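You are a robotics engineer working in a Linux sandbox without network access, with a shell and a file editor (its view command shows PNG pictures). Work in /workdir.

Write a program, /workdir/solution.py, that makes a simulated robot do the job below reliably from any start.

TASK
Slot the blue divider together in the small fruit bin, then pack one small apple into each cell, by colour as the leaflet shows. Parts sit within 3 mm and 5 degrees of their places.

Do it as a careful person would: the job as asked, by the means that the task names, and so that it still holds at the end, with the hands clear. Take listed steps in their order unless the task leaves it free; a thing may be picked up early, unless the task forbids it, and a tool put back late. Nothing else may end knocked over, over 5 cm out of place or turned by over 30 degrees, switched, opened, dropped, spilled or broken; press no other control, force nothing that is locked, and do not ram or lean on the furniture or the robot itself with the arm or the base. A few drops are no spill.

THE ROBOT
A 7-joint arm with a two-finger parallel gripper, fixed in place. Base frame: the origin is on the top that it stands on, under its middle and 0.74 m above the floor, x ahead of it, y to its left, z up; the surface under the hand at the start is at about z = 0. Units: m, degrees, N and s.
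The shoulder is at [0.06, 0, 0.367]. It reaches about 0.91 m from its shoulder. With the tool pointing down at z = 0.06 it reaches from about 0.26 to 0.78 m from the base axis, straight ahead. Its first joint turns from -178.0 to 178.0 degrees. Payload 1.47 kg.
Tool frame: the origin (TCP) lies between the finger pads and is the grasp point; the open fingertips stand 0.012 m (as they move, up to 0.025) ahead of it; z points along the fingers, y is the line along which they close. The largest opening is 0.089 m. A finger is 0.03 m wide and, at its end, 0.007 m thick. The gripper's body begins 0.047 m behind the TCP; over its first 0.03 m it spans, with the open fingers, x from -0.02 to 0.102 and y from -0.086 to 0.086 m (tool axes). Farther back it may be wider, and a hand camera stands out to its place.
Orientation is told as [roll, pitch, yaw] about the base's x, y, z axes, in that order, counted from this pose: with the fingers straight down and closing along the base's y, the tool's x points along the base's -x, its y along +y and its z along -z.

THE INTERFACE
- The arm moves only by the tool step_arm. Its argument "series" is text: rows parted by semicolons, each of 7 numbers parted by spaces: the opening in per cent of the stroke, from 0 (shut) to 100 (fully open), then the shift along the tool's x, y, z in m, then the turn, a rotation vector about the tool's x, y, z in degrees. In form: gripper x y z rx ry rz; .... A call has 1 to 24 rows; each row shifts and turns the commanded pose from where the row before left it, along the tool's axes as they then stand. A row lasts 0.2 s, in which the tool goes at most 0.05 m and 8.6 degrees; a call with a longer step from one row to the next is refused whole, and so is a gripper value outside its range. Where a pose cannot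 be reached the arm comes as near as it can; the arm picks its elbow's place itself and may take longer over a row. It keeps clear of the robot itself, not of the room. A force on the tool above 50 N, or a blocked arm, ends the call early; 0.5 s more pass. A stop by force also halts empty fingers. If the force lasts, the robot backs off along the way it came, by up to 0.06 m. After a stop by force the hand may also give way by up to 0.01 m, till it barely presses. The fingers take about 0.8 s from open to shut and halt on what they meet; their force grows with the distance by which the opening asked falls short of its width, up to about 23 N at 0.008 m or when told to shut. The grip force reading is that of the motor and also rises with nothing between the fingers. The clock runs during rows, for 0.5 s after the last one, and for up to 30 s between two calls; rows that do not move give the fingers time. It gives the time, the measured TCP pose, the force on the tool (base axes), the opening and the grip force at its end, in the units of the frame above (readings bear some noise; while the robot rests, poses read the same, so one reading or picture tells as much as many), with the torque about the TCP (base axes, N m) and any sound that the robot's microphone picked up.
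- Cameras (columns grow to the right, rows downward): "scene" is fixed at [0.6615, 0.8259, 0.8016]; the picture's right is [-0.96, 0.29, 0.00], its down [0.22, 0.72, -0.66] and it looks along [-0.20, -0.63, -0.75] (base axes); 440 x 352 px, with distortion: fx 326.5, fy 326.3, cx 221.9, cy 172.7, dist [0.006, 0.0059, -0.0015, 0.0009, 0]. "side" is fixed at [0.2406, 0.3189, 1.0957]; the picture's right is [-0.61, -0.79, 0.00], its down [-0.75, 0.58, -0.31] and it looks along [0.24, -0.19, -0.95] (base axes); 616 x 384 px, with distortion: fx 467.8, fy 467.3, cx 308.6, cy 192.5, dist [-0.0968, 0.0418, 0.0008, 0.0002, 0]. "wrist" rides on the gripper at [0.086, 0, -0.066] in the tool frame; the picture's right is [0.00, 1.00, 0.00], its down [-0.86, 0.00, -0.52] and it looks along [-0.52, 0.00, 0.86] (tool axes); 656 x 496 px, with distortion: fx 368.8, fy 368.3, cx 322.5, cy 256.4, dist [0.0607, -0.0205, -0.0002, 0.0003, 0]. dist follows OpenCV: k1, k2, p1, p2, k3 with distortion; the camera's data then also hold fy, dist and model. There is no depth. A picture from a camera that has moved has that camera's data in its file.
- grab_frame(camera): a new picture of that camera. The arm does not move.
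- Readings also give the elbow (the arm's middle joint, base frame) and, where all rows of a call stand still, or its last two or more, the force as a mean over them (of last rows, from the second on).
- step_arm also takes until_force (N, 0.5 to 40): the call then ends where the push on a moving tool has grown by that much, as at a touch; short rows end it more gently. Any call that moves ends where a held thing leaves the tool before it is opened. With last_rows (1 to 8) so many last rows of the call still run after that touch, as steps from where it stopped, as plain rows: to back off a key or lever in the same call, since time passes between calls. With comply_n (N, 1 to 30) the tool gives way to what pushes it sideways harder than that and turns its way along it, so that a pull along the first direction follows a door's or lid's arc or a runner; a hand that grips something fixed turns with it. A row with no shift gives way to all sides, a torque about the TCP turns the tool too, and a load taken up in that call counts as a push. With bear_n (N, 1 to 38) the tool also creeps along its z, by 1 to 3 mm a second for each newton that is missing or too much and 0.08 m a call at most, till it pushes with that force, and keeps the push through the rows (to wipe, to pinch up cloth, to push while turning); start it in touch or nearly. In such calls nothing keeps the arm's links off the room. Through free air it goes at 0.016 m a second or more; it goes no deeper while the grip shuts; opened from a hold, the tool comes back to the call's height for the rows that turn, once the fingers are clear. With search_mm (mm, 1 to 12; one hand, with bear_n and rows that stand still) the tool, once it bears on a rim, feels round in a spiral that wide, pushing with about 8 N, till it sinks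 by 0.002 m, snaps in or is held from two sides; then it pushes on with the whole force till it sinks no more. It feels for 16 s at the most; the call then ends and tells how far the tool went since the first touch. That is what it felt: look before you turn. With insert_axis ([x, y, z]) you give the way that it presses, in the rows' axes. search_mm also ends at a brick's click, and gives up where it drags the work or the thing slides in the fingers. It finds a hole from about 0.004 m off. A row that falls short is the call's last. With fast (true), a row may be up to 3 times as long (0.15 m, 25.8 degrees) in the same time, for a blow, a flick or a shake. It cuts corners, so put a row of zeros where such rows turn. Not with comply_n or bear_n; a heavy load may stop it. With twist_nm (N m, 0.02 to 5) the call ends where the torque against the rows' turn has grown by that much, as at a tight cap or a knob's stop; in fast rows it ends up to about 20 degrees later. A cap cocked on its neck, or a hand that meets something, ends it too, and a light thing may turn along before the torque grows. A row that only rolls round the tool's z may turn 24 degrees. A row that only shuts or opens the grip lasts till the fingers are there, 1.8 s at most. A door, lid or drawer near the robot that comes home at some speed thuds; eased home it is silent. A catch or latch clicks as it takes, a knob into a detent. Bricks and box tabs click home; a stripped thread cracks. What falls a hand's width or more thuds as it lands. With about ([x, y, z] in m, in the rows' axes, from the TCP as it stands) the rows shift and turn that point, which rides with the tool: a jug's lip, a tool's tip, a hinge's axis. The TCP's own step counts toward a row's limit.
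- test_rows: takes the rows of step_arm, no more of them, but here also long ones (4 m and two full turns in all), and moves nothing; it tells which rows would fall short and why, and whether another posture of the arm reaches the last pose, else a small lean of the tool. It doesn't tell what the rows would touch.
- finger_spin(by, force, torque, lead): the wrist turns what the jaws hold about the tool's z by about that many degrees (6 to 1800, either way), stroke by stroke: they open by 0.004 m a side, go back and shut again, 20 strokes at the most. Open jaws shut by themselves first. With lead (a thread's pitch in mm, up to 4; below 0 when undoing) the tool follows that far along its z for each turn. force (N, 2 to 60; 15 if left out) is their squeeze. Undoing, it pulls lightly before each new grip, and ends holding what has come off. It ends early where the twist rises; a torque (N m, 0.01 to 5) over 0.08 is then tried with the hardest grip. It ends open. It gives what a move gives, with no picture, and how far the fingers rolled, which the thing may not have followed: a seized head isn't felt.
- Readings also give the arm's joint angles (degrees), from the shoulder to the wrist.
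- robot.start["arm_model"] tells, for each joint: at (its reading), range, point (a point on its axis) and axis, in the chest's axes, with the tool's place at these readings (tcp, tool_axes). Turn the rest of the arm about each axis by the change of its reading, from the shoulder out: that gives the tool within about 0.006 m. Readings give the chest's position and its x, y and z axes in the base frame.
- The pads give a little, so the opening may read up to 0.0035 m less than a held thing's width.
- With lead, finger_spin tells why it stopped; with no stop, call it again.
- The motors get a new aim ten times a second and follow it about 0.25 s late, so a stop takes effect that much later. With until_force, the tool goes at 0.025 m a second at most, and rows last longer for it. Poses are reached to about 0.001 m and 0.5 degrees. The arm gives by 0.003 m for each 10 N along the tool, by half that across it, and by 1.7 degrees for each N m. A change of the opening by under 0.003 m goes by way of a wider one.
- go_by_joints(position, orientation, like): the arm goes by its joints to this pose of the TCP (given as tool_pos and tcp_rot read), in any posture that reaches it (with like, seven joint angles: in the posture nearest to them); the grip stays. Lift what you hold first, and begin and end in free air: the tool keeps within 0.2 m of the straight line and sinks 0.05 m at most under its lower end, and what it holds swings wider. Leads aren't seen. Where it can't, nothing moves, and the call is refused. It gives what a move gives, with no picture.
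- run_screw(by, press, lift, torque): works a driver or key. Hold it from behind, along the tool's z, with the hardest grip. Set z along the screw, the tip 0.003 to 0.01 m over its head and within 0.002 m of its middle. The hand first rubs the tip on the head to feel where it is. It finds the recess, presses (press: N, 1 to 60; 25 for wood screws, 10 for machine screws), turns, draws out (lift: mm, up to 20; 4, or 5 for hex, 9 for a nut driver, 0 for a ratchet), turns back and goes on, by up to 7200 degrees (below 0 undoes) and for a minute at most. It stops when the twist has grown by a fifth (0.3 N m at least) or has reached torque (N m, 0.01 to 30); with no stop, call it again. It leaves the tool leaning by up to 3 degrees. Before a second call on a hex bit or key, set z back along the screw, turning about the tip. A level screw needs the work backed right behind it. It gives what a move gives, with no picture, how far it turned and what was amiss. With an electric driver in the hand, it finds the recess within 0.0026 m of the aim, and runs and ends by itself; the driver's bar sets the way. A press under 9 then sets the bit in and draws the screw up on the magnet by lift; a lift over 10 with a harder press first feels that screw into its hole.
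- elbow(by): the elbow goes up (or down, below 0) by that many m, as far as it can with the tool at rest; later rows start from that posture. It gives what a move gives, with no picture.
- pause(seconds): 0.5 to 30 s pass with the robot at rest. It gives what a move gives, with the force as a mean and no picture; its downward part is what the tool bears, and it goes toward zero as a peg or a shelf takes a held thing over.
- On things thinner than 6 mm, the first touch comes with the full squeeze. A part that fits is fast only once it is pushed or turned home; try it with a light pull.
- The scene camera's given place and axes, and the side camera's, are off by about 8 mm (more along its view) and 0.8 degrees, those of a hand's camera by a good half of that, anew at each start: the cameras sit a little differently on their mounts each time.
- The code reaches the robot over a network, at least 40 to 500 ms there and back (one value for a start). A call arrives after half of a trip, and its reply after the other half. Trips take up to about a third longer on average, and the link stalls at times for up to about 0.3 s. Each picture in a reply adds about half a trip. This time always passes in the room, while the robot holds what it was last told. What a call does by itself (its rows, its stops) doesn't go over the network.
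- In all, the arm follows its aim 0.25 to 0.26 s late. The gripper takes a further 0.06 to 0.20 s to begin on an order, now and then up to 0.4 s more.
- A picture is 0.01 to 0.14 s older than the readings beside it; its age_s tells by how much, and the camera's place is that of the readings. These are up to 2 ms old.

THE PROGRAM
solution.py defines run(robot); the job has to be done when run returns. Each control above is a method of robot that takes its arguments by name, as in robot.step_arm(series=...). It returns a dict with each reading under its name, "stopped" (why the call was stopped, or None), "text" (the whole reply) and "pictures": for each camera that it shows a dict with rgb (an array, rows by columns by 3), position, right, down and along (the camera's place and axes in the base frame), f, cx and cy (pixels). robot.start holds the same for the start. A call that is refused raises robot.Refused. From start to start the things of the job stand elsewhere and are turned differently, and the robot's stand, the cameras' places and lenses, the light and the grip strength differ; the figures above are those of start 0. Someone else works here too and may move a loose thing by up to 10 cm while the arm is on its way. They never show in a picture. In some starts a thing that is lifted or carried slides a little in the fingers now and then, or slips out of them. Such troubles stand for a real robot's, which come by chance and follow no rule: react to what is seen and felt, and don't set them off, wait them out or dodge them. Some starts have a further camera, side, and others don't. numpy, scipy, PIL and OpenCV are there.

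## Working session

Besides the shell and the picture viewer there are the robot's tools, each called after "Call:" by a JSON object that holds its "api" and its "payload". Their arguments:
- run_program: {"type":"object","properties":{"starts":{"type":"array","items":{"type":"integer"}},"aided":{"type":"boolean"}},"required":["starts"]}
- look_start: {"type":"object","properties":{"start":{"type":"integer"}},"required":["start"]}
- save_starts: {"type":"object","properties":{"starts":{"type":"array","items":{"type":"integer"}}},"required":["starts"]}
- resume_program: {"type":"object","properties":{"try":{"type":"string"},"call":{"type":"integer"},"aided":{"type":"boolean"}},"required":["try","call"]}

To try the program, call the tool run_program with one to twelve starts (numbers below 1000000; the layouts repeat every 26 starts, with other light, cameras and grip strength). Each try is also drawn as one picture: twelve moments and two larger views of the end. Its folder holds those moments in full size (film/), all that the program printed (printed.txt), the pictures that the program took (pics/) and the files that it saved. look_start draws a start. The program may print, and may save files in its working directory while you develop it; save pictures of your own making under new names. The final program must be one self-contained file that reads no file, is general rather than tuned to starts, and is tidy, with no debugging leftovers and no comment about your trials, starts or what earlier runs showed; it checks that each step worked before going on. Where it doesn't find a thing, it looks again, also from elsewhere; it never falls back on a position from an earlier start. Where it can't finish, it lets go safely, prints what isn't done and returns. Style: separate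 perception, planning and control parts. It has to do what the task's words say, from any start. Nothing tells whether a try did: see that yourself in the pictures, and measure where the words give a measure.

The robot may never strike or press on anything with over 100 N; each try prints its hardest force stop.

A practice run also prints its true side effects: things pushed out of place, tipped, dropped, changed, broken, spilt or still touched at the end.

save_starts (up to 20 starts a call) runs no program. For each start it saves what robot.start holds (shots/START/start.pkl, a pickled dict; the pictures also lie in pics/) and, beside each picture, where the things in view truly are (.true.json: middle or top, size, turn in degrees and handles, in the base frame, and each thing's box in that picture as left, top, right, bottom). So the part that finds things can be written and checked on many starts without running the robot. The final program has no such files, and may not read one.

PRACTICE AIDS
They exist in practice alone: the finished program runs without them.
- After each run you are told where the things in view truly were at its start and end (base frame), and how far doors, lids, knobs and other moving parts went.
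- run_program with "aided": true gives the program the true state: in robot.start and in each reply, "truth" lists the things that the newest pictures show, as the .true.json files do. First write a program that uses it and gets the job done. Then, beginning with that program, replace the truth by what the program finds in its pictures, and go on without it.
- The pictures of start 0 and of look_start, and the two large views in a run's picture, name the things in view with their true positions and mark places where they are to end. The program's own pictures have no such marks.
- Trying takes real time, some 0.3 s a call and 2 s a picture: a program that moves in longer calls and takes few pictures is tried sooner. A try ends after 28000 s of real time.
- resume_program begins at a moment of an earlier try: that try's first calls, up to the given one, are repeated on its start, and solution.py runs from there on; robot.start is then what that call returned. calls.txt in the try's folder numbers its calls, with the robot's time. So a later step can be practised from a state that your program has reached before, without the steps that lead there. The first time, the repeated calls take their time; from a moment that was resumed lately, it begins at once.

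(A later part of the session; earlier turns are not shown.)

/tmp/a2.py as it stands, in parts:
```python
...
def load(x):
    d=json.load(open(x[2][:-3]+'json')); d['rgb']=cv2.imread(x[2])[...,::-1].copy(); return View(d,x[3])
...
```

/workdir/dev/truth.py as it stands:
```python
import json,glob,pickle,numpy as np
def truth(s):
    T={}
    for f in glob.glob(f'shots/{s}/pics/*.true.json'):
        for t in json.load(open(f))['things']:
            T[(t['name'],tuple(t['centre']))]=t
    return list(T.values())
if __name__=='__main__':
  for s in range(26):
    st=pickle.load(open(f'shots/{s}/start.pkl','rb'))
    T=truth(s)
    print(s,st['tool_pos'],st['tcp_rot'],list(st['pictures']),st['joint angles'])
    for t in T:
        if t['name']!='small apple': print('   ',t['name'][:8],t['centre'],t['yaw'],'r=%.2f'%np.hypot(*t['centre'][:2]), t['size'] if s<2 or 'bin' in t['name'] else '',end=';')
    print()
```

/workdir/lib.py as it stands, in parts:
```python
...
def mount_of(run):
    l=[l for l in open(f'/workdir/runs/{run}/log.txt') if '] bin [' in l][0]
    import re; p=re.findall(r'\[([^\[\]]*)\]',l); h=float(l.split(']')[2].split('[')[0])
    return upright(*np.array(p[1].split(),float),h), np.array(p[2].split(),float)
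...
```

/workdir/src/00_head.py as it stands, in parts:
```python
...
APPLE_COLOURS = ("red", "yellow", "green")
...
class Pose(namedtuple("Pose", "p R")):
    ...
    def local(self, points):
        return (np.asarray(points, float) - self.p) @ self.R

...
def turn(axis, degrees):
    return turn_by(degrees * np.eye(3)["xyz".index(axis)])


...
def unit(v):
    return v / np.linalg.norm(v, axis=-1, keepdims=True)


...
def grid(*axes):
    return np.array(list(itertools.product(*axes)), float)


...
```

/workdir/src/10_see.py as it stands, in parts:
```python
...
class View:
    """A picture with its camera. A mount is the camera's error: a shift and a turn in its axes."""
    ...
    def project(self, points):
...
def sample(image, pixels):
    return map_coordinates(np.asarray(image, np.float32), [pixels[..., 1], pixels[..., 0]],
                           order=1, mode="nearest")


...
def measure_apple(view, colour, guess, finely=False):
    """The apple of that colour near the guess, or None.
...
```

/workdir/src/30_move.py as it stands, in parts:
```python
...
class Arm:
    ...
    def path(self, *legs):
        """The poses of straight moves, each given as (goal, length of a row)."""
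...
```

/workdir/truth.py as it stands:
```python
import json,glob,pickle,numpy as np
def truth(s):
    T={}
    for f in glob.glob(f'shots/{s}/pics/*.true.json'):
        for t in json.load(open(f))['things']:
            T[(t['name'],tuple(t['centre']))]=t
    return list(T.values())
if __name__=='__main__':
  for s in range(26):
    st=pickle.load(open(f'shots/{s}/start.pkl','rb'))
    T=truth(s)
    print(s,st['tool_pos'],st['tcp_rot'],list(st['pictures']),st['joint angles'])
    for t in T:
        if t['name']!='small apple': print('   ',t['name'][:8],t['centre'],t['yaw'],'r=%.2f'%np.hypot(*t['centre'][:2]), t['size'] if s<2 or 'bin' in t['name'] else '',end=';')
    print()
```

Call:
{"api": "run_program", "payload": {"starts": [156568,182160,182187,182214], "aided": true}}

```text
start 156568: the program ran to its end; ended at 775 s after 460 calls; force stops 0; side effects: none; picture: runs/045_start156568/film.png
truly, at the start (base frame, m): small fruit bin middle [0.323, 0.329, 0.028], turned 80.0 degrees; long divider strip middle [-0.042, 0.313, 0.03], turned 81.0 degrees; short divider strip middle [0.011, 0.304, 0.03], turned 81.0 degrees; long divider strip middle [0.064, 0.295, 0.03], turned 81.0 degrees; short divider strip middle [0.118, 0.286, 0.03], turned 81.0 degrees; small apple middle [0.573, 0.202, 0.03], turned 150.0 degrees; small apple middle [0.643, 0.163, 0.029], turned -143.0 degrees; small apple middle [0.712, 0.124, 0.029], turned -76.0 degrees; small apple middle [0.612, 0.272, 0.029], turned -9.0 degrees; small apple middle [0.681, 0.232, 0.03], turned 58.0 degrees; small apple middle [0.751, 0.192, 0.029], turned 125.0 degrees; small apple middle [0.653, 0.341, 0.03], turned -168.0 degrees; small apple middle [0.722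, 0.303, 0.029], turned -101.0 degrees; small apple middle [0.791, 0.263, 0.03], turned -34.0 degrees; strip rack middle [0.038, 0.3, 0.012], turned -9.0 degrees; packing leaflet middle [0.356, 0.61, 0.133], turned 0.0 degrees
truly, at the end (base frame, m): small fruit bin middle [0.326, 0.329, 0.028], turned 80.0 degrees; long divider strip middle [0.288, 0.335, 0.025], turned 80.0 degrees; short divider strip middle [0.334, 0.372, 0.025], turned -10.0 degrees; long divider strip middle [0.365, 0.322, 0.025], turned 80.0 degrees; short divider strip middle [0.319, 0.286, 0.025], turned -10.0 degrees; small apple middle [0.311, 0.241, 0.031], turned 86.0 degrees; small apple middle [0.389, 0.229, 0.03], turned -132.0 degrees; small apple middle [0.42, 0.402, 0.03], turned -129.0 degrees; small apple middle [0.326, 0.329, 0.03], turned -15.0 degrees; small apple middle [0.249, 0.341, 0.031], turned 168.0 degrees; small apple middle [0.265, 0.428, 0.03], turned 156.0 degrees; small apple middle [0.405, 0.314, 0.031], turned -168.0 degrees; small apple middle [0.235, 0.256, 0.03], turned -105.0 degrees; small apple middle [0.341, 0.417, 0.031], turned -28.0 degrees; strip rack middle [0.043, 0.299, 0.012], turned -10.0 degrees; packing leaflet middle [0.356, 0.61, 0.133], turned 0.0 degrees
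The divider is in and the apples are packed.

start 182160: the program ran to its end; ended at 1167 s after 605 calls; force stops 0; side effects: none; picture: runs/045_start182160/film.png
truly, at the start (base frame, m): small fruit bin middle [0.392, 0.023, 0.028], turned 123.0 degrees; long divider strip middle [0.768, 0.261, 0.03], turned -58.0 degrees; short divider strip middle [0.722, 0.233, 0.03], turned -58.0 degrees; long divider strip middle [0.676, 0.204, 0.03], turned -58.0 degrees; short divider strip middle [0.63, 0.176, 0.03], turned -58.0 degrees; small apple middle [0.137, -0.133, 0.03], turned 67.0 degrees; small apple middle [0.106, -0.207, 0.029], turned 134.0 degrees; small apple middle [0.075, -0.28, 0.029], turned -159.0 degrees; small apple middle [0.211, -0.163, 0.029], turned -92.0 degrees; small apple middle [0.179, -0.237, 0.03], turned -25.0 degrees; small apple middle [0.147, -0.311, 0.029], turned 42.0 degrees; small apple middle [0.284, -0.196, 0.03], turned 109.0 degrees; small apple middle [0.254, -0.27, 0.029], turned 176.0 degrees; small apple middle [0.222, -0.342, 0.03], turned -117.0 degrees
truly, at the end (base frame, m): small fruit bin middle [0.392, 0.023, 0.028], turned 123.0 degrees; long divider strip middle [0.425, 0.044, 0.025], turned -57.0 degrees; short divider strip middle [0.416, -0.015, 0.025], turned 33.0 degrees; long divider strip middle [0.36, 0.002, 0.025], turned -57.0 degrees; short divider strip middle [0.369, 0.06, 0.025], turned 33.0 degrees; small apple middle [0.459, 0.065, 0.031], turned 179.0 degrees; small apple middle [0.375, -0.095, 0.03], turned -159.0 degrees; small apple middle [0.509, -0.009, 0.03], turned -146.0 degrees; small apple middle [0.392, 0.023, 0.03], turned -54.0 degrees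; small apple middle [0.326, -0.019, 0.031], turned 37.0 degrees; small apple middle [0.278, 0.053, 0.03], turned 120.0 degrees; small apple middle [0.345, 0.097, 0.031], turned -144.0 degrees; small apple middle [0.41, 0.139, 0.03], turned 144.0 degrees; small apple middle [0.44, -0.05, 0.031], turned -60.0 degrees; apple tray middle [0.18, -0.237, 0.007], turned -113.0 degrees; packing leaflet middle [0.619, -0.215, 0.133], turned -132.0 degrees
The divider is in and the apples are packed.

start 182187: the program ran to its end; ended at 1414 s after 899 calls; force stops 0; side effects: none; picture: runs/045_start182187/film.png
truly, at the start (base frame, m): small fruit bin middle [0.444, -0.044, 0.028], turned -60.0 degrees; long divider strip middle [0.235, 0.299, 0.03], turned 44.0 degrees; short divider strip middle [0.273, 0.26, 0.03], turned 44.0 degrees; long divider strip middle [0.31, 0.221, 0.03], turned 44.0 degrees; short divider strip middle [0.348, 0.182, 0.03], turned 44.0 degrees; small apple middle [0.592, -0.244, 0.03], turned 118.0 degrees; small apple middle [0.63, -0.315, 0.029], turned -175.0 degrees; small apple middle [0.668, -0.384, 0.029], turned -108.0 degrees; small apple middle [0.662, -0.206, 0.029], turned -41.0 degrees; small apple middle [0.7, -0.277, 0.03], turned 26.0 degrees; small apple middle [0.737, -0.348, 0.029], turned 93.0 degrees; small apple middle [0.734, -0.169, 0.03], turned 160.0 degrees; small apple middle [0.772, -0.239, 0.029], turned -133.0 degrees; small apple middle [0.808, -0.309, 0.03], turned -66.0 degrees
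truly, at the end (base frame, m): small fruit bin middle [0.445, -0.044, 0.028], turned -60.0 degrees; long divider strip middle [0.478, -0.025, 0.025], turned -60.0 degrees; short divider strip middle [0.423, -0.006, 0.025], turned 30.0 degrees; long divider strip middle [0.411, -0.064, 0.025], turned -60.0 degrees; short divider strip middle [0.467, -0.082, 0.025], turned 30.0 degrees; small apple middle [0.401, 0.032, 0.031], turned -157.0 degrees; small apple middle [0.333, -0.01, 0.03], turned 135.0 degrees; small apple middle [0.423, -0.161, 0.03], turned -156.0 degrees; small apple middle [0.445, -0.043, 0.03], turned -25.0 degrees; small apple middle [0.513, -0.005, 0.031], turned 46.0 degrees; small apple middle [0.558, -0.082, 0.03], turned 123.0 degrees; small apple middle [0.377, -0.083, 0.031], turned -177.0 degrees; small apple middle [0.468, 0.073, 0.03], turned -9.0 degrees; small apple middle [0.49, -0.119, 0.031], turned -12.0 degrees; strip rack middle [0.293, 0.239, 0.012], turned -46.0 degrees; packing leaflet middle [0.694, 0.145, 0.133], turned -44.0 degrees
The divider is in and the apples are packed.

start 182214: the program ran to its end; ended at 1327 s after 746 calls; force stops 0; side effects: none; picture: runs/045_start182214/film.png
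truly, at the start (base frame, m): small fruit bin middle [0.303, -0.15, 0.028], turned -95.0 degrees; long divider strip middle [0.303, 0.253, 0.03], turned -17.0 degrees; short divider strip middle [0.287, 0.202, 0.03], turned -17.0 degrees; long divider strip middle [0.271, 0.15, 0.03], turned -17.0 degrees; short divider strip middle [0.256, 0.098, 0.03], turned -17.0 degrees; small apple middle [0.235, -0.385, 0.03], turned 90.0 degrees; small apple middle [0.236, -0.466, 0.029], turned 157.0 degrees; small apple middle [0.236, -0.545, 0.029], turned -136.0 degrees; small apple middle [0.315, -0.384, 0.029], turned -69.0 degrees; small apple middle [0.315, -0.465, 0.03], turned -2.0 degrees; small apple middle [0.179, -0.643, 0.025], turned -119.0 degrees; small apple middle [0.395, -0.386, 0.03], turned 132.0 degrees; small apple middle [0.396, -0.465, 0.029], turned -161.0 degrees; small apple middle [0.395, -0.545, 0.03], turned -94.0 degrees; apple tray middle [0.315, -0.465, 0.007], turned -90.0 degrees; packing leaflet middle [0.572, -0.104, 0.133], turned -89.0 degrees
truly, at the end (base frame, m): small fruit bin middle [0.303, -0.151, 0.028], turned -95.0 degrees; long divider strip middle [0.341, -0.154, 0.025], turned -95.0 degrees; short divider strip middle [0.299, -0.195, 0.025], turned -5.0 degrees; long divider strip middle [0.264, -0.147, 0.025], turned -95.0 degrees; short divider strip middle [0.307, -0.107, 0.025], turned -5.0 degrees; small apple middle [0.31, -0.063, 0.031], turned 110.0 degrees; small apple middle [0.231, -0.056, 0.03], turned 111.0 degrees; small apple middle [0.216, -0.232, 0.03], turned 10.0 degrees; small apple middle [0.302, -0.149, 0.03], turned -50.0 degrees; small apple middle [0.38, -0.157, 0.031], turned -47.0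 degrees; small apple middle [0.374, -0.246, 0.03], turned -155.0 degrees; small apple middle [0.224, -0.143, 0.031], turned 126.0 degrees; small apple middle [0.39, -0.068, 0.03], turned -146.0 degrees; small apple middle [0.293, -0.239, 0.031], turned 91.0 degrees; packing leaflet middle [0.572, -0.104, 0.133], turned -89.0 degrees; strip rack middle [0.279, 0.175, 0.012], turned -107.0 degrees
The divider is in and the apples are packed.
```

```bash
cd /workdir && cat > dev/nudgean.py <<'E'
import sys,re,glob,numpy as np
for d in sorted(glob.glob('/workdir/runs/'+sys.argv[1]+'*')):
    seq={}; kind=''
    for l in open(d+'/log.txt'):
        if '] nudge' in l: kind='N'
        if '] set down' in l: kind='S'
        m=re.search(r'close (\(.*?\)) \[(.*?)\] apple-truth \[(.*?)\]',l)
        if m:
            o=np.array(m[2].split(),float)[:2]; t=np.array(m[3].split(),float)[:2]
            seq.setdefault(m[1],[]).append('%s%.1f(e%.1f)'%(kind,np.linalg.norm(o),np.linalg.norm(t))); kind=''
        if 'SCORE' in l or 'SETBACK' in l: print(l.strip()[:150])
    print(d[-6:]); 
    for k,v in seq.items(): print('  ',k,' '.join(v))
E
python3 dev/nudgean.py 045
```

```text
[460 775s] !! SCORE strips 4 0.9 tilt 0 apples 9 [1.6, 1.9, 2.3] tilts [0, 0]
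156568
   (-1, -1) S0.7(e1.1)
   (-1, 1) S0.2(e1.5)
   (1, -1) S1.0(e1.4)
   (1, 1) S1.1(e1.1)
   (-1, 0) S0.2(e1.4)
   (0, -1) S1.1(e0.5)
   (0, 1) S1.6(e0.7) N0.3(e1.3)
   (1, 0) S0.6(e1.9)
   (0, 0) S1.4(e1.4) N0.1(e1.6)
[605 1167s] !! SCORE strips 4 1.1 tilt 0 apples 9 [1.4, 1.4, 3.2] tilts [0, 0]
182160
   (-1, -1) S0.9(e1.2) 0.9(e1.2) 0.7(e1.3) 0.9(e1.1) 1.1(e1.4) 0.8(e1.4)
   (-1, 1) S1.1(e1.1) N0.9(e1.2) 1.6(e1.6) S0.7(e0.4) S1.3(e0.2) 1.1(e0.4)
   (1, -1) S1.0(e1.2) 1.2(e1.3) 0.7(e1.3) 1.0(e1.2) 0.3(e0.9) 1.2(e1.2) 1.2(e1.3) 0.6(e0.6)
   (1, 1) S2.3(e1.4) N1.2(e1.2) S0.4(e1.8) S0.8(e1.6) 1.1(e1.4) 1.0(e1.3)
   (-1, 0) 0.7(e0.8)
   (0, -1) S0.2(e1.0) S0.6(e1.2) S0.8(e1.1) N0.4(e0.9) 0.5(e0.9) 0.4(e0.9) N0.7(e0.6) N0.2(e1.0)
   (0, 1) 0.8(e0.6)
   (1, 0) 1.1(e1.1) 0.7(e1.1)
   (0, 0) 0.9(e1.2)
[899 1414s] !! SCORE strips 4 0.9 tilt 0 apples 9 [1.8, 2.1, 3.4] tilts [0, 0]
182187
   (-1, -1) S1.5(e1.0) N1.4(e0.8) S1.3(e1.1) N1.1(e1.5)
   (-1, 1) S1.3(e2.0) N1.0(e1.8) 1.5(e1.7) S1.4(e0.7) N2.6(e1.2) S1.9(e1.8) N0.5(e1.3)
   (1, -1) S2.4(e1.8) N1.6(e1.1) S0.9(e0.6)
   (1, 1) S2.9(e0.7) S1.9(e0.5) N0.7(e0.4)
   (-1, 0) S0.4(e0.5)
   (0, -1) S3.0(e0.5) N3.0(e0.5) S1.5(e1.6) N1.5(e1.0) S1.3(e0.4) N0.4(e0.8)
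   (0, 1) S0.9(e1.6)
   (1, 0) S1.8(e1.6) S2.2(e1.3) N1.1(e0.8)
   (0, 0) S2.7(e1.4) N0.4(e1.7)
[746 1326s] !! SCORE strips 4 0.9 tilt 0 apples 9 [2.1, 2.2, 2.3] tilts [0, 0]
182214
   (-1, -1) S1.5(e1.2) S1.1(e1.0)
   (-1, 1) S1.4(e1.7) N1.7(e2.3) S1.6(e1.7) N0.8(e2.2)
   (1, -1) S1.7(e1.3) N1.1(e1.1) S1.5(e0.9) N0.6(e0.2)
   (1, 1) S1.6(e1.5) N1.1(e1.8) S0.9(e2.4)
   (-1, 0) S0.7(e0.2)
   (0, -1) S1.3(e0.4) N0.6(e0.5)
   (0, 1) S1.2(e0.5) N2.1(e0.8) S0.3(e0.9)
   (1, 0) S1.2(e0.4) N2.6(e1.0) S1.5(e0.9) N1.0(e0.0)
   (0, 0) S1.1(e0.5)
```

```bash
cd /workdir && cat > dev/trueoff.py <<'E'
import sys,re,glob,os; sys.path.insert(0,'/workdir')
from lib import *
allv=[]
for pat in sys.argv[1:]:
  for d in sorted(glob.glob('/workdir/runs/'+pat+'*')):
    run=os.path.basename(d); B,_=mount_of(run); h=B.heading; last={}
    for l in open(d+'/log.txt'):
        m=re.search(r'bin moved \[(.*?)\] (\S+)',l)
        if m: h+=float(m[2])
        m=re.search(r'close (\(.*?\)) \[(.*?)\] apple-truth \[(.*?)\]',l)
        if m:
            o=np.array(m[2].split(),float); t=np.array(m[3].split(),float)
            last[m[1]]=(o-t@turn('z',h))[:2],(t@turn('z',h))[:2]
    if len(last)<9: continue
    v=np.array([x[0] for x in last.values()]); e=np.array([x[1] for x in last.values()])
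    print(run,'h %.2f'%h,'true',np.linalg.norm(v,axis=1).round(1),'mean meas err',e.mean(0).round(1)); allv+=list(np.linalg.norm(v,axis=1))
print(len(allv),np.percentile(allv,[50,90,99,100]))
E
python3 dev/trueoff.py 035 036 037 039 045; grep -E "packed|bin moved" runs/045_start182160/log.txt | tail -12 | cut -c1-330
```

```text
035_start78000 h 135.00 true [1.6 2.  2.4 1.5 0.9 0.7 0.4 1.2 0.6] mean meas err [0.8 0.6]
035_start79926 h -85.31 true [0.3 0.5 1.3 1.4 0.9 0.6 1.2 0.9 1.6] mean meas err [ 0.5 -0.1]
035_start80889 h 179.17 true [1.1 0.4 1.2 0.4 0.9 0.7 0.5 2.2 0.9] mean meas err [ 0.2 -0.2]
035_start81852 h -57.34 true [1.8 1.5 1.2 1.6 0.8 0.3 1.4 2.  1.2] mean meas err [-0.5  0.1]
035_start82815 h -59.93 true [0.9 1.9 1.1 1.2 1.5 1.  1.5 1.5 0.5] mean meas err [0.2 0.3]
035_start83778 h -95.17 true [1.1 2.6 1.4 0.5 0.2 0.9 0.8 0.9 0.7] mean meas err [-0.3 -0.4]
035_start84741 h 1.58 true [0.8 1.  1.4 1.3 0.7 0.3 0.8 0.4 0.6] mean meas err [ 0.1 -0.2]
036_start85704 h 178.71 true [2.3 1.7 1.2 1.5 1.  1.1 1.8 1.9 1.3] mean meas err [ 0.1 -0.4]
036_start86667 h -136.79 true [1.8 2.3 1.8 1.6 1.1 1.3 1.4 1.5 1. ] mean meas err [ 0.6 -0.9]
036_start87630 h -48.71 true [0.8 1.3 1.7 1.  1.1 0.7 0.9 0.6 0.8] mean meas err [-0.6  0.2]
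036_start88593 h 5.81 true [3.1 1.2 1.8 2.6 1.  0.4 2.5 1.5 1.1] mean meas err [ 0.8 -0.7]
036_start90013 h 158.08 true [1.2 1.7 0.7 0.8 1.1 1.5 0.8 0.4 0.7] mean meas err [ 0.2 -0.6]
036_start90287 h -135.40 true [0.9 1.8 0.9 1.8 0.2 1.5 0.5 1.1 1.8] mean meas err [ 0.1 -0.4]
036_start90548 h 175.60 true [0.9 1.8 1.9 1.  0.6 0.6 0.6 0.4 0.5] mean meas err [-0.  -0.1]
036_start90796 h -57.39 true [1.7 1.8 1.  1.7 1.2 0.7 2.7 1.6 1.4] mean meas err [-0.2 -0.4]
037_start104012 h -103.03 true [0.7 1.  1.  0.3 0.6 1.  0.3 1.3 0.8] mean meas err [-0.6 -0. ]
037_start104975 h 178.92 true [0.8 1.1 0.6 0.5 1.5 1.1 0.4 1.  0.2] mean meas err [ 0.1 -0.1]
037_start105938 h 140.11 true [1.1 0.4 1.3 1.2 0.7 0.6 0.7 0.8 0.8] mean meas err [0.2 0.7]
037_start106903 h -46.83 true [1.7 2.7 1.  1.  0.8 0.5 1.2 0.7 0.3] mean meas err [ 0.  -0.8]
037_start107866 h -12.08 true [0.6 1.9 1.1 0.6 0.6 0.3 1.1 0.8 0.5] mean meas err [ 0.2 -0.1]
037_start108829 h 169.19 true [1.  0.7 1.7 1.7 1.  1.5 2.1 0.7 1.1] mean meas err [0.4 0.2]
037_start109792 h -134.24 true [1.8 2.  1.5 1.3 0.3 0.9 0.9 1.6 1.7] mean meas err [-0.3  0.1]
037_start110755 h -134.70 true [1.6 0.8 0.3 1.2 0.9 0.6 0.9 0.4 0.6] mean meas err [-0.2 -0.5]
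037_start111718 h 80.07 true [1.8 1.2 1.3 1.7 2.2 0.5 0.8 1.6 0.6] mean meas err [-0.7  0.4]
037_start112681 h -90.59 true [0.5 0.2 0.5 0.3 0.6 1.  1.1 1.  1.8] mean meas err [-0.   0.2]
037_start113644 h -112.37 true [1.9 1.3 1.  0.8 1.  0.7 0.5 1.4 1.4] mean meas err [-0.9 -0.3]
037_start114607 h -82.83 true [0.4 0.5 1.9 1.  1.1 1.2 1.7 1.2 0.9] mean meas err [-0.4  0.2]
039_start130003 h 179.43 true [0.5 1.2 0.9 2.3 1.1 2.  0.4 1.5 0.4] mean meas err [0.2 0.1]
039_start130044 h -12.26 true [1.  1.6 1.  1.2 0.9 0.1 1.9 1.9 1. ] mean meas err [ 0.8 -0.5]
039_start130065 h 178.99 true [1.7 2.2 0.5 1.1 1.4 0.4 0.8 1.5 1.6] mean meas err [0.6 0. ]
039_start130090 h -102.99 true [1.3 1.7 1.6 0.8 2.1 1.3 0.7 0.9 1.3] mean meas err [-0.2 -0.8]
045_start156568 h 80.13 true [1.1 1.3 0.4 0.5 1.4 0.9 1.4 2.3 1.7] mean meas err [-0.4 -0.6]
045_start182160 h -57.19 true [2.1 1.1 1.1 2.2 0.1 1.1 0.3 1.7 0.7] mean meas err [ 0.2 -0. ]
045_start182187 h -59.74 true [2.2 1.7 0.7 1.1 0.1 1.2 1.3 1.6 1.8] mean meas err [0.6 0.1]
045_start182214 h -95.07 true [1.7 2.8 0.4 2.2 0.9 0.4 0.6 1.  1.5] mean meas err [-0.  -0.5]
315 [1.0694 1.8658 2.7172 3.1282]
[471 919s] bin moved [-0.2284 -0.1083  0.    ] -0.03
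[471 919s] packed r(1, 1)[0.8 0.7] r(-1, 1)[-0.2  0.9] y(0, -1)[-1.6 -2. ] y(-1, 0)[-1.  -0.6] r(1, -1)[-0.4  0.5] r(-1, -1)[-0.6 -0.9] y(0, 1)[-0.3  1. ] y(1, 0)[-0.3 -1.9]
[493 960s] bin moved [-0.0131  0.6432  0.    ] 0.0
[493 960s] packed y(0, -1)[-0.8 -1. ] r(1, 1)[ 1.6 -0.7] r(-1, 1)[0.7 1.1] r(-1, -1)[-1.  -1.9] y(-1, 0)[-1.3 -0.5] r(1, -1)[ 0.7 -0.8] y(0, 1)[-0.2  0.8] y(1, 0)[-0.4 -0.2]
[524 1016s] bin moved [ 0.0953 -0.1374  0.    ] 0.02
[524 1016s] packed r(-1, 1)[0.8 1.1] y(0, -1)[-0.8  0.2] r(-1, -1)[-1.1 -1.4] y(-1, 0)[-1.1 -0.1] r(1, 1)[1.2 1.9] y(0, 1)[-0.2  1.1] r(1, -1)[ 0.5 -0.1] y(1, 0)[-0.4  0.4]
[555 1072s] bin moved [-0.2107 -0.3512  0.    ] -0.0
[555 1072s] packed r(1, 1)[0.7 1. ] r(-1, 1)[-0.4  1. ] y(0, -1)[-1.5 -1.8] y(-1, 0)[-0.7 -0.5] y(0, 1)[-0.4  1. ] r(1, -1)[-0.3  0.6] r(-1, -1)[-0.4 -0.8] y(1, 0)[-0.6 -0.6] g(0, 0)[-0.4 -1. ]
[579 1118s] bin moved [0.1596 0.2296 0.    ] -0.0
[579 1118s] packed y(0, -1)[-1.   0.2] r(-1, 1)[-0.8 -0.5] r(1, 1)[1. 2.] y(-1, 0)[-0.6  0. ] y(0, 1)[-0.3  1.1] r(-1, -1)[-1.1 -1.4] r(1, -1)[ 0.5 -0.1] y(1, 0)[-0.4  0.5] g(0, 0)[-0.2 -0.8]
[600 1158s] bin moved [-0.1169  0.0203  0.    ] 0.01
[600 1158s] packed r(1, 1)[0.8 0.9] r(-1, 1)[-1.5 -0.7] y(0, -1)[-1.4 -1.9] y(0, 1)[-0.3  1. ] r(1, -1)[ 0.2 -0.5] r(-1, -1)[-0.6 -0.9] y(1, 0)[-0.3 -0.6] y(-1, 0)[-0.8 -0.6] g(0, 0)[-0.2 -1.1]
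```

```bash
cd /workdir && cat dev/closeset.py; cat dev/closean.py; ls -la dev /tmp/*.pkl 2>/dev/null
```

```text
import sys,re,glob,pickle; sys.path.insert(0,'/workdir')
from lib import *
from truth import truth
def nums(s): return np.array(s.split(),float)
D=[]
for d in sorted(glob.glob('/workdir/runs/0[34]*')):
    run=d.split('/')[-1]
    if run[:3] not in ('035','036','037','039','041'): continue
    try: B,m=mount_of(run)
    except Exception: continue
    tb=np.array([t['centre'] for t in truth(int(run.split('start')[1])%26) if t['name']=='small fruit bin'][0])
    B0=None
    for l in open(d+'/log.txt'):
        g=re.match(r'\[(\d+) \d+s\] (.*)',l)
        if not g: continue
        call,t=int(g[1]),g[2]
        if t.startswith('bin moved'):
            k=re.match(r'bin moved \[(.*)\] (.*)',t); B=B@upright(*nums(k[1])/1000,float(k[2]))
            if B0 is None: B0=B
        k=re.match(r'close \((.*), (.*)\) \[(.*)\] apple-truth \[(.*)\]',t)
        if k:
            cell=(int(k[1]),int(k[2])); p=B.apply(cell_middle(cell)+np.append(nums(k[3]),0)[:3]/1000); tr=p-np.append(nums(k[4]),0)[:3]/1000
            col=['green','yellow','red'][abs(cell[0])+abs(cell[1])]
            TB=B.shifted((tb-B0.p)*[1,1,0])
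            v=view(run,call); a=measure_apple(v,col,B.apply(cell_middle(cell)),True)
            if a is None: print('none',run,call); continue
            e=rim_edges(v,B,4)
            x=least_squares(lambda x:np.append(rim_errors(v,B@upright(*x,0,0),e)/3,x/0.002),[0,0],loss='cauchy',f_scale=.25,x_scale=[.001,.001]).x
            D.append(dict(run=run,call=call,cell=cell,col=col,B=B,TB=TB,tr=tr,p=a.middle,x=x,n=np.bincount(e[1],minlength=2),cam=v.camera,m=m,f=picfile(run,call)))
pickle.dump([{k:(tuple(v) if isinstance(v,Pose) else v) for k,v in d.items()} for d in D],open('/tmp/closeset.pkl','wb'))
import sys,pickle; sys.path.insert(0,'/workdir')
from lib import *
D=pickle.load(open('/tmp/closeset.pkl','rb'))
for d in D:
    for k in ('B','TB','cam'): d[k]=Pose(*d[k])
    d['true']=d['TB'].local(d['tr'])[:2]; d['a']=d['B'].local(d['p'])[:2]; d['b']=d['a']-d['x']
def st(name,E):
    E=np.array(E)*1000; print(name,len(E),'mean',E.mean(0).round(2),'sd',E.std(0).round(2),'pct',np.percentile(np.linalg.norm(E,axis=1),[50,90,97,100]).round(2))
if __name__=='__main__':
  for col in APPLE_COLOURS:
    S=[d for d in D if d['col']==col]
    st(col+' now',[d['a']-d['true'] for d in S]); st(col+' rel',[d['b']-d['true'] for d in S])
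    st(col+' now cam',[np.append(d['a']-d['true'],0)@d['B'].R.T@d['cam'].R[:,:2] for d in S])
    st(col+' rel cam',[np.append(d['b']-d['true'],0)@d['B'].R.T@d['cam'].R[:,:2] for d in S])
  for c in CELLS:
    S=[d for d in D if d['cell']==c]; st(str(c)+' now',[d['a']-d['true'] for d in S]); st('        rel',[d['b']-d['true'] for d in S])
  st('x',[d['x'] for d in D])
-rw-r--r-- 1 agent agent    333183 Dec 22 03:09 /tmp/F.pkl
-rw-r--r-- 1 agent agent 144950508 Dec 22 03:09 /tmp/P.pkl
-rw-r--r-- 1 agent agent     82052 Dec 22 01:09 /tmp/a2.pkl
-rw-r--r-- 1 agent agent    164256 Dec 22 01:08 /tmp/appleset.pkl
-rw-r--r-- 1 agent agent    317746 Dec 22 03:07 /tmp/closeset.pkl
-rw-r--r-- 1 agent agent    979893 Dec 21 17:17 /tmp/log.pkl

dev:
total 168
drwxr-xr-x  2 agent agent 4096 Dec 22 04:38 .
drwxr-xr-x 12 agent agent 4096 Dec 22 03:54 ..
-rw-r--r--  1 agent agent 1602 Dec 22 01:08 appleset.py
-rw-r--r--  1 agent agent 1004 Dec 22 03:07 closean.py
-rw-r--r--  1 agent agent 1725 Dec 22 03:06 closeset.py
-rw-r--r--  1 agent agent    1 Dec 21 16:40 cnt
-rw-r--r--  1 agent agent 1420 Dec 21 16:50 col.py
-rw-r--r--  1 agent agent 1783 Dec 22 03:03 colstat.py
-rw-r--r--  1 agent agent 1946 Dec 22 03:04 colstat2.py
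-rw-r--r--  1 agent agent 1801 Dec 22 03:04 colstat3.py
-rw-r--r--  1 agent agent 1129 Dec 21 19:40 drop.py
-rw-r--r--  1 agent agent 1045 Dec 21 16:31 e1.py
-rw-r--r--  1 agent agent 1307 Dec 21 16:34 e2.py
-rw-r--r--  1 agent agent 1215 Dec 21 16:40 e3.py
-rw-r--r--  1 agent agent 2378 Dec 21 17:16 e4.py
-rw-r--r--  1 agent agent  906 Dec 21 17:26 e5.py
-rw-r--r--  1 agent agent  831 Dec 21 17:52 e6.py
-rw-r--r--  1 agent agent  127 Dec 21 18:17 e7.py
-rw-r--r--  1 agent agent  890 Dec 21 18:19 e8.py
-rw-r--r--  1 agent agent 1705 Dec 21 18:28 e9.py
-rw-r--r--  1 agent agent  829 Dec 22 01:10 finalerr.py
-rw-r--r--  1 agent agent 3053 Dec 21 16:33 fit0.py
-rw-r--r--  1 agent agent  462 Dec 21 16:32 kin.py
-rw-r--r--  1 agent agent 2375 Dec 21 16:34 lib0.py
-rw-r--r--  1 agent agent 1856 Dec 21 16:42 meas.py
-rw-r--r--  1 agent agent  682 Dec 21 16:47 meas2.py
-rw-r--r--  1 agent agent 1534 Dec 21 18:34 mock.py
-rw-r--r--  1 agent agent  668 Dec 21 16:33 mont.py
-rw-r--r--  1 agent agent 1557 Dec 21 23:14 moved.py
-rw-r--r--  1 agent agent  644 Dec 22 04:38 nudgean.py
-rw-r--r--  1 agent agent 1512 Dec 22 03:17 rackdrop.py
-rw-r--r--  1 agent agent  570 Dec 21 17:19 ref.pkl
-rw-r--r--  1 agent agent 1811 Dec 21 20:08 resume.py
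-rw-r--r--  1 agent agent  369 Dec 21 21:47 resume_apples.py
-rw-r--r--  1 agent agent  826 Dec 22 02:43 score.py
-rw-r--r--  1 agent agent  744 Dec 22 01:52 slid.py
-rw-r--r--  1 agent agent 1586 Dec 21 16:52 t_scene.py
-rw-r--r--  1 agent agent  881 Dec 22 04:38 trueoff.py
-rw-r--r--  1 agent agent  640 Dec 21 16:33 truth.py
-rw-r--r--  1 agent agent 1122 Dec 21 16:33 vis0.py
-rw-r--r--  1 agent agent  268 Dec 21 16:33 x0.pkl
-rw-r--r--  1 agent agent 1430 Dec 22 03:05 yreg.py
```

```bash
cd /workdir && cat > /tmp/d7.py <<'E'
import sys; sys.path.insert(0,'/workdir'); sys.path.insert(0,'/workdir/dev')
from closean import *
rows={c:[] for c in APPLE_COLOURS}; crops={c:[] for c in APPLE_COLOURS}
for d in D:
    f=d['f']; p=json.load(open(f[:-3]+'json')); p['rgb']=cv2.imread(f)[...,::-1].copy(); v=View(p,d['m'])
    a=measure_apple(v,d['col'],d['p'],True)
    if a is None: continue
    o=a.outline; z=o[:,0]+1j*o[:,1]; th=np.angle(z); r=np.abs(z)
    A=np.column_stack([np.ones_like(th)]+[f_(k*th) for k in range(1,6) for f_ in (np.cos,np.sin)])
    c=np.linalg.lstsq(A,r,rcond=None)[0]; C=c[1::2]+1j*c[2::2]
    # rectified crop about the measured middle, top level
    g=np.linspace(-.036,.036,73); pts=a.middle+grid(g,g,[0.018]); px=v.project(pts)
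    im=np.stack([sample(v.rgb[...,k],px) for k in range(3)],-1).reshape(73,73,3)
    lum=cv2.GaussianBlur(im.sum(-1),(0,0),1.5); lum=lum/cv2.GaussianBlur(im.sum(-1),(0,0),8)
    X,Y=np.meshgrid(g,g,indexing='ij'); lum[np.hypot(X,Y)>.013]=9; i=np.unravel_index(lum.argmin(),lum.shape)
    stem=X[i]+1j*Y[i]
    e=d['B'].R[:2,:2]@(d['B'].local(a.middle)[:2]-d['true'])
    cam=unit((v.camera.p-a.middle))[:2]
    rows[d['col']].append((e[0]+1j*e[1],stem,C[1],C[2],C[3],cam[0]+1j*cam[1],c[0]))
    if len(crops[d['col']])<20:
        im=cv2.resize(im,None,fx=2,fy=2).astype(np.uint8); cv2.drawMarker(im,(int(73-2000*e[1]),int(73-2000*e[0])),(0,255,255),0,6); crops[d['col']].append(im)
for c,R in rows.items():
    R=np.array(R); e=R[:,0]; 
    F={'stem':R[:,1],'c3c2':R[:,3]*np.conj(R[:,2])/1e-3,'c4c3':R[:,4]*np.conj(R[:,3])/1e-3,'cam':R[:,5]}
    print(c,len(R),'rms',np.sqrt(np.mean(abs(e)**2))*1e3,'|stem|',np.abs(R[:,1]).mean()*1e3,'|c2|,|c3|',np.abs(R[:,2]).mean()*1e3,np.abs(R[:,3]).mean()*1e3, 'r',R[:,6].real.mean()*1e3,R[:,6].real.std()*1e3)
    for names in (['stem'],['c3c2'],['c4c3'],['cam'],list(F)):
        A=np.column_stack([F[n] for n in names]); k=np.linalg.lstsq(A,e,rcond=None)[0]
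        print('  ',names,k.round(3),'rms',(np.sqrt(np.mean(abs(e-A@k)**2))*1e3).round(2))
cv2.imwrite('/tmp/m.png',np.vstack([np.hstack(crops[c][i:i+10]) for c in APPLE_COLOURS for i in (0,10)])[...,::-1])
E
python3 /tmp/d7.py
```

```text
red 220 rms 1.4720681898954104 |stem| 1.6714173986439564 |c2|,|c3| 0.5336358353145881 0.2855127408930375 r 26.626435287826933 0.27378976610778377
   ['stem'] [0.147-0.026j] rms 1.42
   ['c3c2'] [-1.144+3.783j] rms 1.28
   ['c4c3'] [3.804+1.157j] rms 1.46
   ['cam'] [-0.012-0.006j] rms 1.43
   ['stem', 'c3c2', 'c4c3', 'cam'] [ 0.154-0.07j  -1.841+3.699j  2.133-0.539j -0.012-0.002j] rms 1.16
yellow 192 rms 0.9014768608021843 |stem| 0.45475889843221634 |c2|,|c3| 0.528549849558383 0.2714304530642113 r 27.39596055670221 0.07453822763153115
   ['stem'] [0.239-0.424j] rms 0.84
   ['c3c2'] [-0.234+3.596j] rms 0.73
   ['c4c3'] [0.432+5.782j] rms 0.9
   ['cam'] [-0.001-0.002j] rms 0.89
   ['stem', 'c3c2', 'c4c3', 'cam'] [ 0.067-0.115j -0.12 +3.532j -5.932+0.482j -0.001-0.003j] rms 0.7
green 52 rms 0.8700947378456392 |stem| 0.7401015648892038 |c2|,|c3| 0.5218602333679148 0.2624325356320076 r 27.27181952764168 0.17749907777904012
   ['stem'] [0.195+0.111j] rms 0.85
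   ['c3c2'] [-3.082-0.338j] rms 0.74
   ['c4c3'] [-14.344-2.472j] rms 0.84
   ['cam'] [0.001-0.002j] rms 0.86
   ['stem', 'c3c2', 'c4c3', 'cam'] [ 0.005-0.204j -3.344-1.277j -8.923+6.756j  0.002-0.002j] rms 0.7
```

View /tmp/m.png

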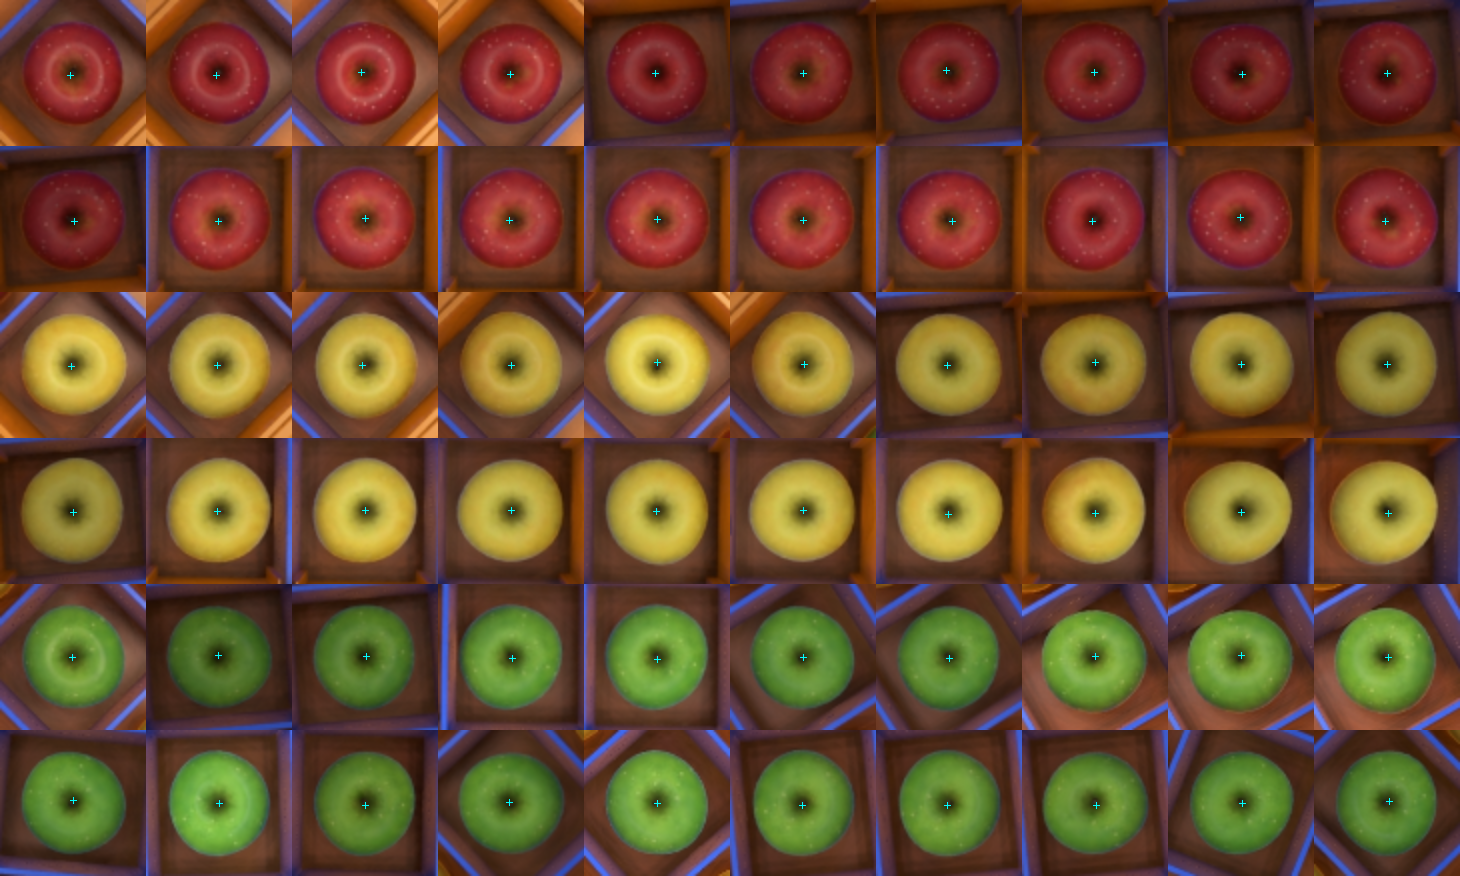

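```bash
cd /workdir && grep -vE "joints|packed|bin moved" runs/045_start182187/log.txt | grep -B4 -A9 "nudge" | grep -A14 -B6 -E "close \(0, -1\)" | cut -c1-170 | head -42; echo; grep -vE "joints|packed|bin moved" runs/045_start182214/log.txt | grep -A8 -E "close \((1, 0|0, 1)\)" | cut -c1-170 | head -50
```

```text
[492 786s] gripped apple 0.0517 [-0.6447  0.     11.9271] polar [-24.6232   0.5853   0.0425  -4.6232   0.       0.    ]
[493 786s]   truth in hand [-0.0003  0.0005  0.0114] tilt 0
--
[523 833s]   truth in hand [ 0.0005 -0.0004  0.0134] tilt 1
[523 833s] set down (0, -1) 0.053 widest 0.06522314648084632 wrist -5.117465524586805
[530 844s] settled [ 0.2839  0.6383  0.1     0.3    -0.1999  0.0246]
[538 856s] close (0, -1) [ 2.8126 -1.0741 -0.    ] apple-truth [ 0.5159  0.0169 -0.5271]
[538 856s] nudge
[543 865s] gripped apple 0.0531 [ 0.4211  0.5955 16.318 ] polar [-14.8999   0.3282   0.0446  -5.1994   0.2806   0.2264]
[544 865s]   truth in hand [-0.0004 -0.0003  0.0158] tilt 0
[546 869s]   truth in hand [-0.0001 -0.0006  0.0162] tilt 0
[552 879s] settled [-0.0561 -0.0415 -0.2045  0.1003  0.0006  0.1   ]
[559 888s] close (0, -1) [-2.9873  0.0063 -0.    ] apple-truth [-0.2958 -0.3604 -0.5271]
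[563 897s] gripped apple 0.0517 [ 1.7531  0.     13.4271] polar [-14.5563   0.3278   0.0435 -84.8591   0.       0.    ]
[564 897s]   truth in hand [ 0.0025 -0.0001  0.0129] tilt 0
[566 900s]   truth in hand [ 0.0014 -0.      0.0126] tilt 0
[568 904s]   truth in hand [0.002  0.     0.0132] tilt 1
[568 904s] set down (0, -1) 0.0517 widest 0.06416624350969308 wrist -5.107989486391261
[574 915s] settled [-0.1017 -0.1322  0.      0.1003 -0.0997  0.3029]
[582 926s] close (0, -1) [ 0.5923  1.3703 -0.    ] apple-truth [ 1.4671 -0.6072 -0.5271]
[582 926s] nudge
[586 935s] gripped apple 0.0509 [ 2.425  -0.4036 13.1259] polar [-14.7837   0.3272   0.0439  -4.7836   0.0913   0.108 ]
[587 935s]   truth in hand [ 0.0012 -0.0001  0.0126] tilt 0
[589 938s]   truth in hand [0.0015 0.0003 0.0127] tilt 0
[595 949s] settled [ 0.1988 -0.3322 -0.5975  0.0003 -0.0998  0.1002]
[602 958s] close (0, -1) [-0.4856  1.3826 -0.    ] apple-truth [ 0.9627  0.0657 -0.5271]
[606 970s] gripped apple 0.0541 [-0.0364  0.     12.7271] polar [-14.8048   0.3289   0.0435  94.8872   0.       0.    ]
[607 970s]   truth in hand [0.0004 0.     0.0122] tilt 0
[609 973s]   truth in hand [0.0008 0.0002 0.013 ] tilt 0
[611 977s]   truth in hand [0.0001 0.0003 0.0122] tilt 0
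[611 977s] set down (0, -1) 0.0541 widest 0.06499646393205014 wrist -5.112282235971861
[619 990s] settled [-0.7176 -0.3415 -1.3     0.      0.      0.1081]
[626 999s] close (0, -1) [ 0.9176  0.9033 -0.    ] apple-truth [ 0.3994 -0.0438 -0.5271]
[626 999s] nudge
[631 1008s] gripped apple 0.0545 [ 4.4547  0.0971 12.0271] polar [-14.756    0.3282   0.0432  -4.956    0.       0.    ]
[632 1008s]   truth in hand [0.0044 0.0008 0.0115] tilt 0
[634 1012s]   truth in hand [ 0.0042 -0.      0.0114] tilt 0
[643 1025s] settled [-0.7676 -0.4294 -0.7    -0.0001 -0.1    -0.1   ]
[649 1033s] close (0, -1) [-0.4125 -0.0934 -0.    ] apple-truth [ 0.539  -0.6231 -0.5271]
[651 1036s] close (-1, 1) [ 1.5032  0.3137 -0.    ] apple-truth [-0.3095 -1.6696  0.4729]
[657 1045s] gripped apple 0.0523 [ 0.8655  0.     13.9271] polar [  9.7409   0.4157   0.0435 -60.5393   0.       0.    ]
[658 1045s]   truth in hand [0.0029 0.     0.0144] tilt 0

[585 1050s] close (0, 1) [-1.1566 -0.3803 -0.    ] apple-truth [-0.4259 -0.3079 -0.1733]
[585 1050s] nudge
[589 1059s] gripped apple 0.0531 [-1.0303 -0.5607 11.9776] polar [-26.1692   0.356    0.0426  19.0307  -0.0293   0.2217]
[590 1059s]   truth in hand [-0.001  -0.0002  0.0118] tilt 0
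[592 1062s]   truth in hand [-0.0008  0.0004  0.0123] tilt 0
[599 1074s] settled [-0.6769  0.3479 -0.2954  0.      0.      0.    ]
[606 1085s] close (0, 1) [ 0.1882 -2.1353 -0.    ] apple-truth [ 0.6999 -0.3098 -0.1733]
[612 1099s] gripped apple 0.0543 [-2.3021  0.     15.1733] polar [-26.1899   0.3564   0.0438 -61.0895   0.       0.    ]
[613 1099s]   truth in hand [-0.0022  0.0006  0.015 ] tilt 0
[615 1103s]   truth in hand [-0.002  -0.0002  0.0157] tilt 0
[617 1106s]   truth in hand [-0.002   0.0001  0.0149] tilt 0
[617 1106s] set down (0, 1) 0.0543 widest 0.06332515608416611 wrist 18.791320080639935
[624 1118s] settled [ 0.8395 -0.6198  0.      0.1    -0.0003 -0.3004]
[631 1129s] close (0, 1) [ 0.2775 -0.1564 -0.    ] apple-truth [-0.3473 -0.8335 -0.1733]
[633 1133s] apple yellow [ 0.3946 -0.545   0.0298]
[638 1142s]   there? [-0.7469  0.3599  0.    ]
[640 1147s] gripped apple 0.0519 [ 1.3136  0.     12.1733] polar [-58.4501   0.6396   0.0428  -8.4501   0.       0.    ]
[641 1147s]   truth in hand [ 0.0009 -0.0005  0.012 ] tilt 1
[643 1151s]   truth in hand [ 0.0008 -0.0002  0.0122] tilt 1
[645 1154s]   truth in hand [ 0.001  -0.0003  0.0116] tilt 1
[645 1154s] set down (1, 0) 0.0519 widest 0.0654347573625062 wrist -75.7079251156623
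[651 1164s] settled [-0.3157  0.0211  0.1     0.     -0.1     0.0117]
[658 1174s] close (1, 0) [-0.1821 -1.149  -0.    ] apple-truth [-0.1808 -0.3521 -0.1733]
[658 1174s] nudge
[662 1182s] gripped apple 0.0519 [-0.6677 -0.8359 12.6745] polar [-45.8497   0.3338   0.043  -75.7497  -0.0969   0.0246]
[663 1182s]   truth in hand [-0.0004 -0.0007  0.0125] tilt 0
[665 1185s]   truth in hand [-0.0008 -0.0006  0.0129] tilt 0
[670 1195s] settled [-0.232   0.0781  0.0004  0.3003 -0.1997  0.1005]
[677 1204s] close (1, 0) [ 2.0472  1.5396 -0.    ] apple-truth [-0.7964 -0.683  -0.1733]
[682 1218s] gripped apple 0.0518 [ 0.3707  0.     12.9733] polar [-45.6597   0.3365   0.0438  99.4368   0.       0.    ]
[683 1218s]   truth in hand [-0.0004  0.0005  0.0128] tilt 1
[685 1222s]   truth in hand [0.0001 0.0006 0.013 ] tilt 1
[687 1226s]   truth in hand [-0.0005  0.0011  0.0131] tilt 0
[687 1226s] set down (1, 0) 0.0518 widest 0.06481553656988925 wrist -5.474213779840056
[691 1235s] settled [ 0.1854  0.0159 -0.2     0.      0.     -0.1965]
[698 1246s] close (1, 0) [-0.3751 -1.4158 -0.    ] apple-truth [-0.4219  0.8101 -0.1733]
[698 1246s] nudge
[703 1257s] gripped apple 0.0519 [-0.8784  0.5585 14.2733] polar [-45.5704   0.3338   0.0438  -5.6704   0.       0.    ]
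[704 1257s]   truth in hand [0.0001 0.0006 0.0141] tilt 1
[706 1261s]   truth in hand [0.0003 0.0005 0.0146] tilt 1
[713 1272s] settled [-0.9653  0.3843 -0.1     0.0005  0.2    -0.3   ]
[720 1284s] close (1, 0) [ 0.6294 -0.8194 -0.    ] apple-truth [-0.0124 -0.03   -0.1733]
[722 1286s] apple green [ 0.3143 -0.3848  0.0298]
[726 1294s]   there? [-0.1845  0.0239 -0.    ]
[728 1298s] gripped apple 0.0532 [-0.4225  0.     14.1733] polar [-56.543    0.4612   0.0428   3.457    0.       0.    ]
[729 1298s]   truth in hand [-0.0005  0.0001  0.015 ] tilt 1
[731 1302s]   truth in hand [-0.0007 -0.0006  0.0153] tilt 1
[733 1305s]   truth in hand [-0.0004  0.0001  0.0151] tilt 1
[733 1305s] set down (0, 0) 0.0532 widest 0.06395606026679995 wrist 8.182669990007525
[740 1317s] settled [-0.6949  0.4587 -0.2    -0.      0.4     0.0091]
```

```bash
cd /workdir && awk -F'[][ ]' '$2>=505 && $2<=582' runs/045_start182187/log.txt | grep -v "joints" | cut -c1-150; awk '$1>=523 && $1<=534' runs/045_start182187/calls.txt | cut -c1-260
```

```text
[507 809s] bin moved [0.1119 0.0519 0.    ] 0.02
[507 809s] packed r(1, 1)[1.2 1.6] r(-1, 1)[-0.1  1.5] y(-1, 0)[-1.   0.2] r(1, -1)[ 1.6 -0.5] r(-1, -1)[ 0.8 -0.9]
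[509 812s] close (-1, 0) [ 0.3895  0.0877 -0.    ] apple-truth [ 0.3891 -0.3048 -0.5271]
[511 815s] apple yellow [ 0.7344 -0.1692  0.0295]
[516 822s]   there? [-1.086   0.4267  0.    ]
[518 826s] gripped apple 0.053 [ 1.0633  0.     14.1271] polar [-14.0821   0.6953   0.0425  -4.0821   0.       0.    ]
[519 826s]   truth in hand [ 0.0004 -0.0004  0.0136] tilt 1
[521 830s]   truth in hand [0.0009 0.0002 0.013 ] tilt 1
[523 833s]   truth in hand [ 0.0005 -0.0004  0.0134] tilt 1
[523 833s] set down (0, -1) 0.053 widest 0.06522314648084632 wrist -5.117465524586805
[530 844s] settled [ 0.2839  0.6383  0.1     0.3    -0.1999  0.0246]
[535 852s] bin moved [-2.22   0.043  0.   ] 0.04
[535 852s] packed y(0, -1)[ 0.3 -2.6] y(-1, 0)[-0.9 -0.7] r(1, 1)[0.9 1. ] r(-1, 1)[-0.4  0.3] r(1, -1)[ 1.7 -1.1] r(-1, -1)[ 0.4 -2.1]
[538 856s] close (0, -1) [ 2.8126 -1.0741 -0.    ] apple-truth [ 0.5159  0.0169 -0.5271]
[538 856s] nudge
[543 865s] gripped apple 0.0531 [ 0.4211  0.5955 16.318 ] polar [-14.8999   0.3282   0.0446  -5.1994   0.2806   0.2264]
[544 865s]   truth in hand [-0.0004 -0.0003  0.0158] tilt 0
[546 869s]   truth in hand [-0.0001 -0.0006  0.0162] tilt 0
[552 879s] settled [-0.0561 -0.0415 -0.2045  0.1003  0.0006  0.1   ]
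[556 884s] bin moved [2.3503 0.0472 0.    ] -0.06
[556 884s] packed y(0, -1)[-3.  -1.2] r(-1, 1)[0.  0.9] r(1, 1)[0.6 0.8] y(-1, 0)[-1.  -0.6] r(1, -1)[ 1.5 -1.1] r(-1, -1)[ 0.5 -1.6]
[559 888s] close (0, -1) [-2.9873  0.0063 -0.    ] apple-truth [-0.2958 -0.3604 -0.5271]
[563 897s] gripped apple 0.0517 [ 1.7531  0.     13.4271] polar [-14.5563   0.3278   0.0435 -84.8591   0.       0.    ]
[564 897s]   truth in hand [ 0.0025 -0.0001  0.0129] tilt 0
[566 900s]   truth in hand [ 0.0014 -0.      0.0126] tilt 0
[568 904s]   truth in hand [0.002  0.     0.0132] tilt 1
[568 904s] set down (0, -1) 0.0517 widest 0.06416624350969308 wrist -5.107989486391261
[574 915s] settled [-0.1017 -0.1322  0.      0.1003 -0.0997  0.3029]
[579 922s] bin moved [-0.3153 -0.1128  0.    ] 0.05
[579 922s] packed y(0, -1)[-1.8 -1.3] r(1, 1)[0.5 1.1] y(-1, 0)[-0.8 -0.5] r(-1, 1)[-0.3  0.3] r(1, -1)[ 1.4 -1.2] r(-1, -1)[ 0.6 -1.6]
[582 926s] close (0, -1) [ 0.5923  1.3703 -0.    ] apple-truth [ 1.4671 -0.6072 -0.5271]
[582 926s] nudge
523 833.0 s grab_frame
524 834.5 s step_arm
525 835.5 s step_arm
526 840.1 s step_arm
527 841.3 s step_arm
528 842.3 s step_arm
529 843.3 s step_arm
530 844.3 s step_arm
531 845.5 s step_arm
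532 848.2 s step_arm
533 849.9 s step_arm
534 851.6 s go_by_joints
```

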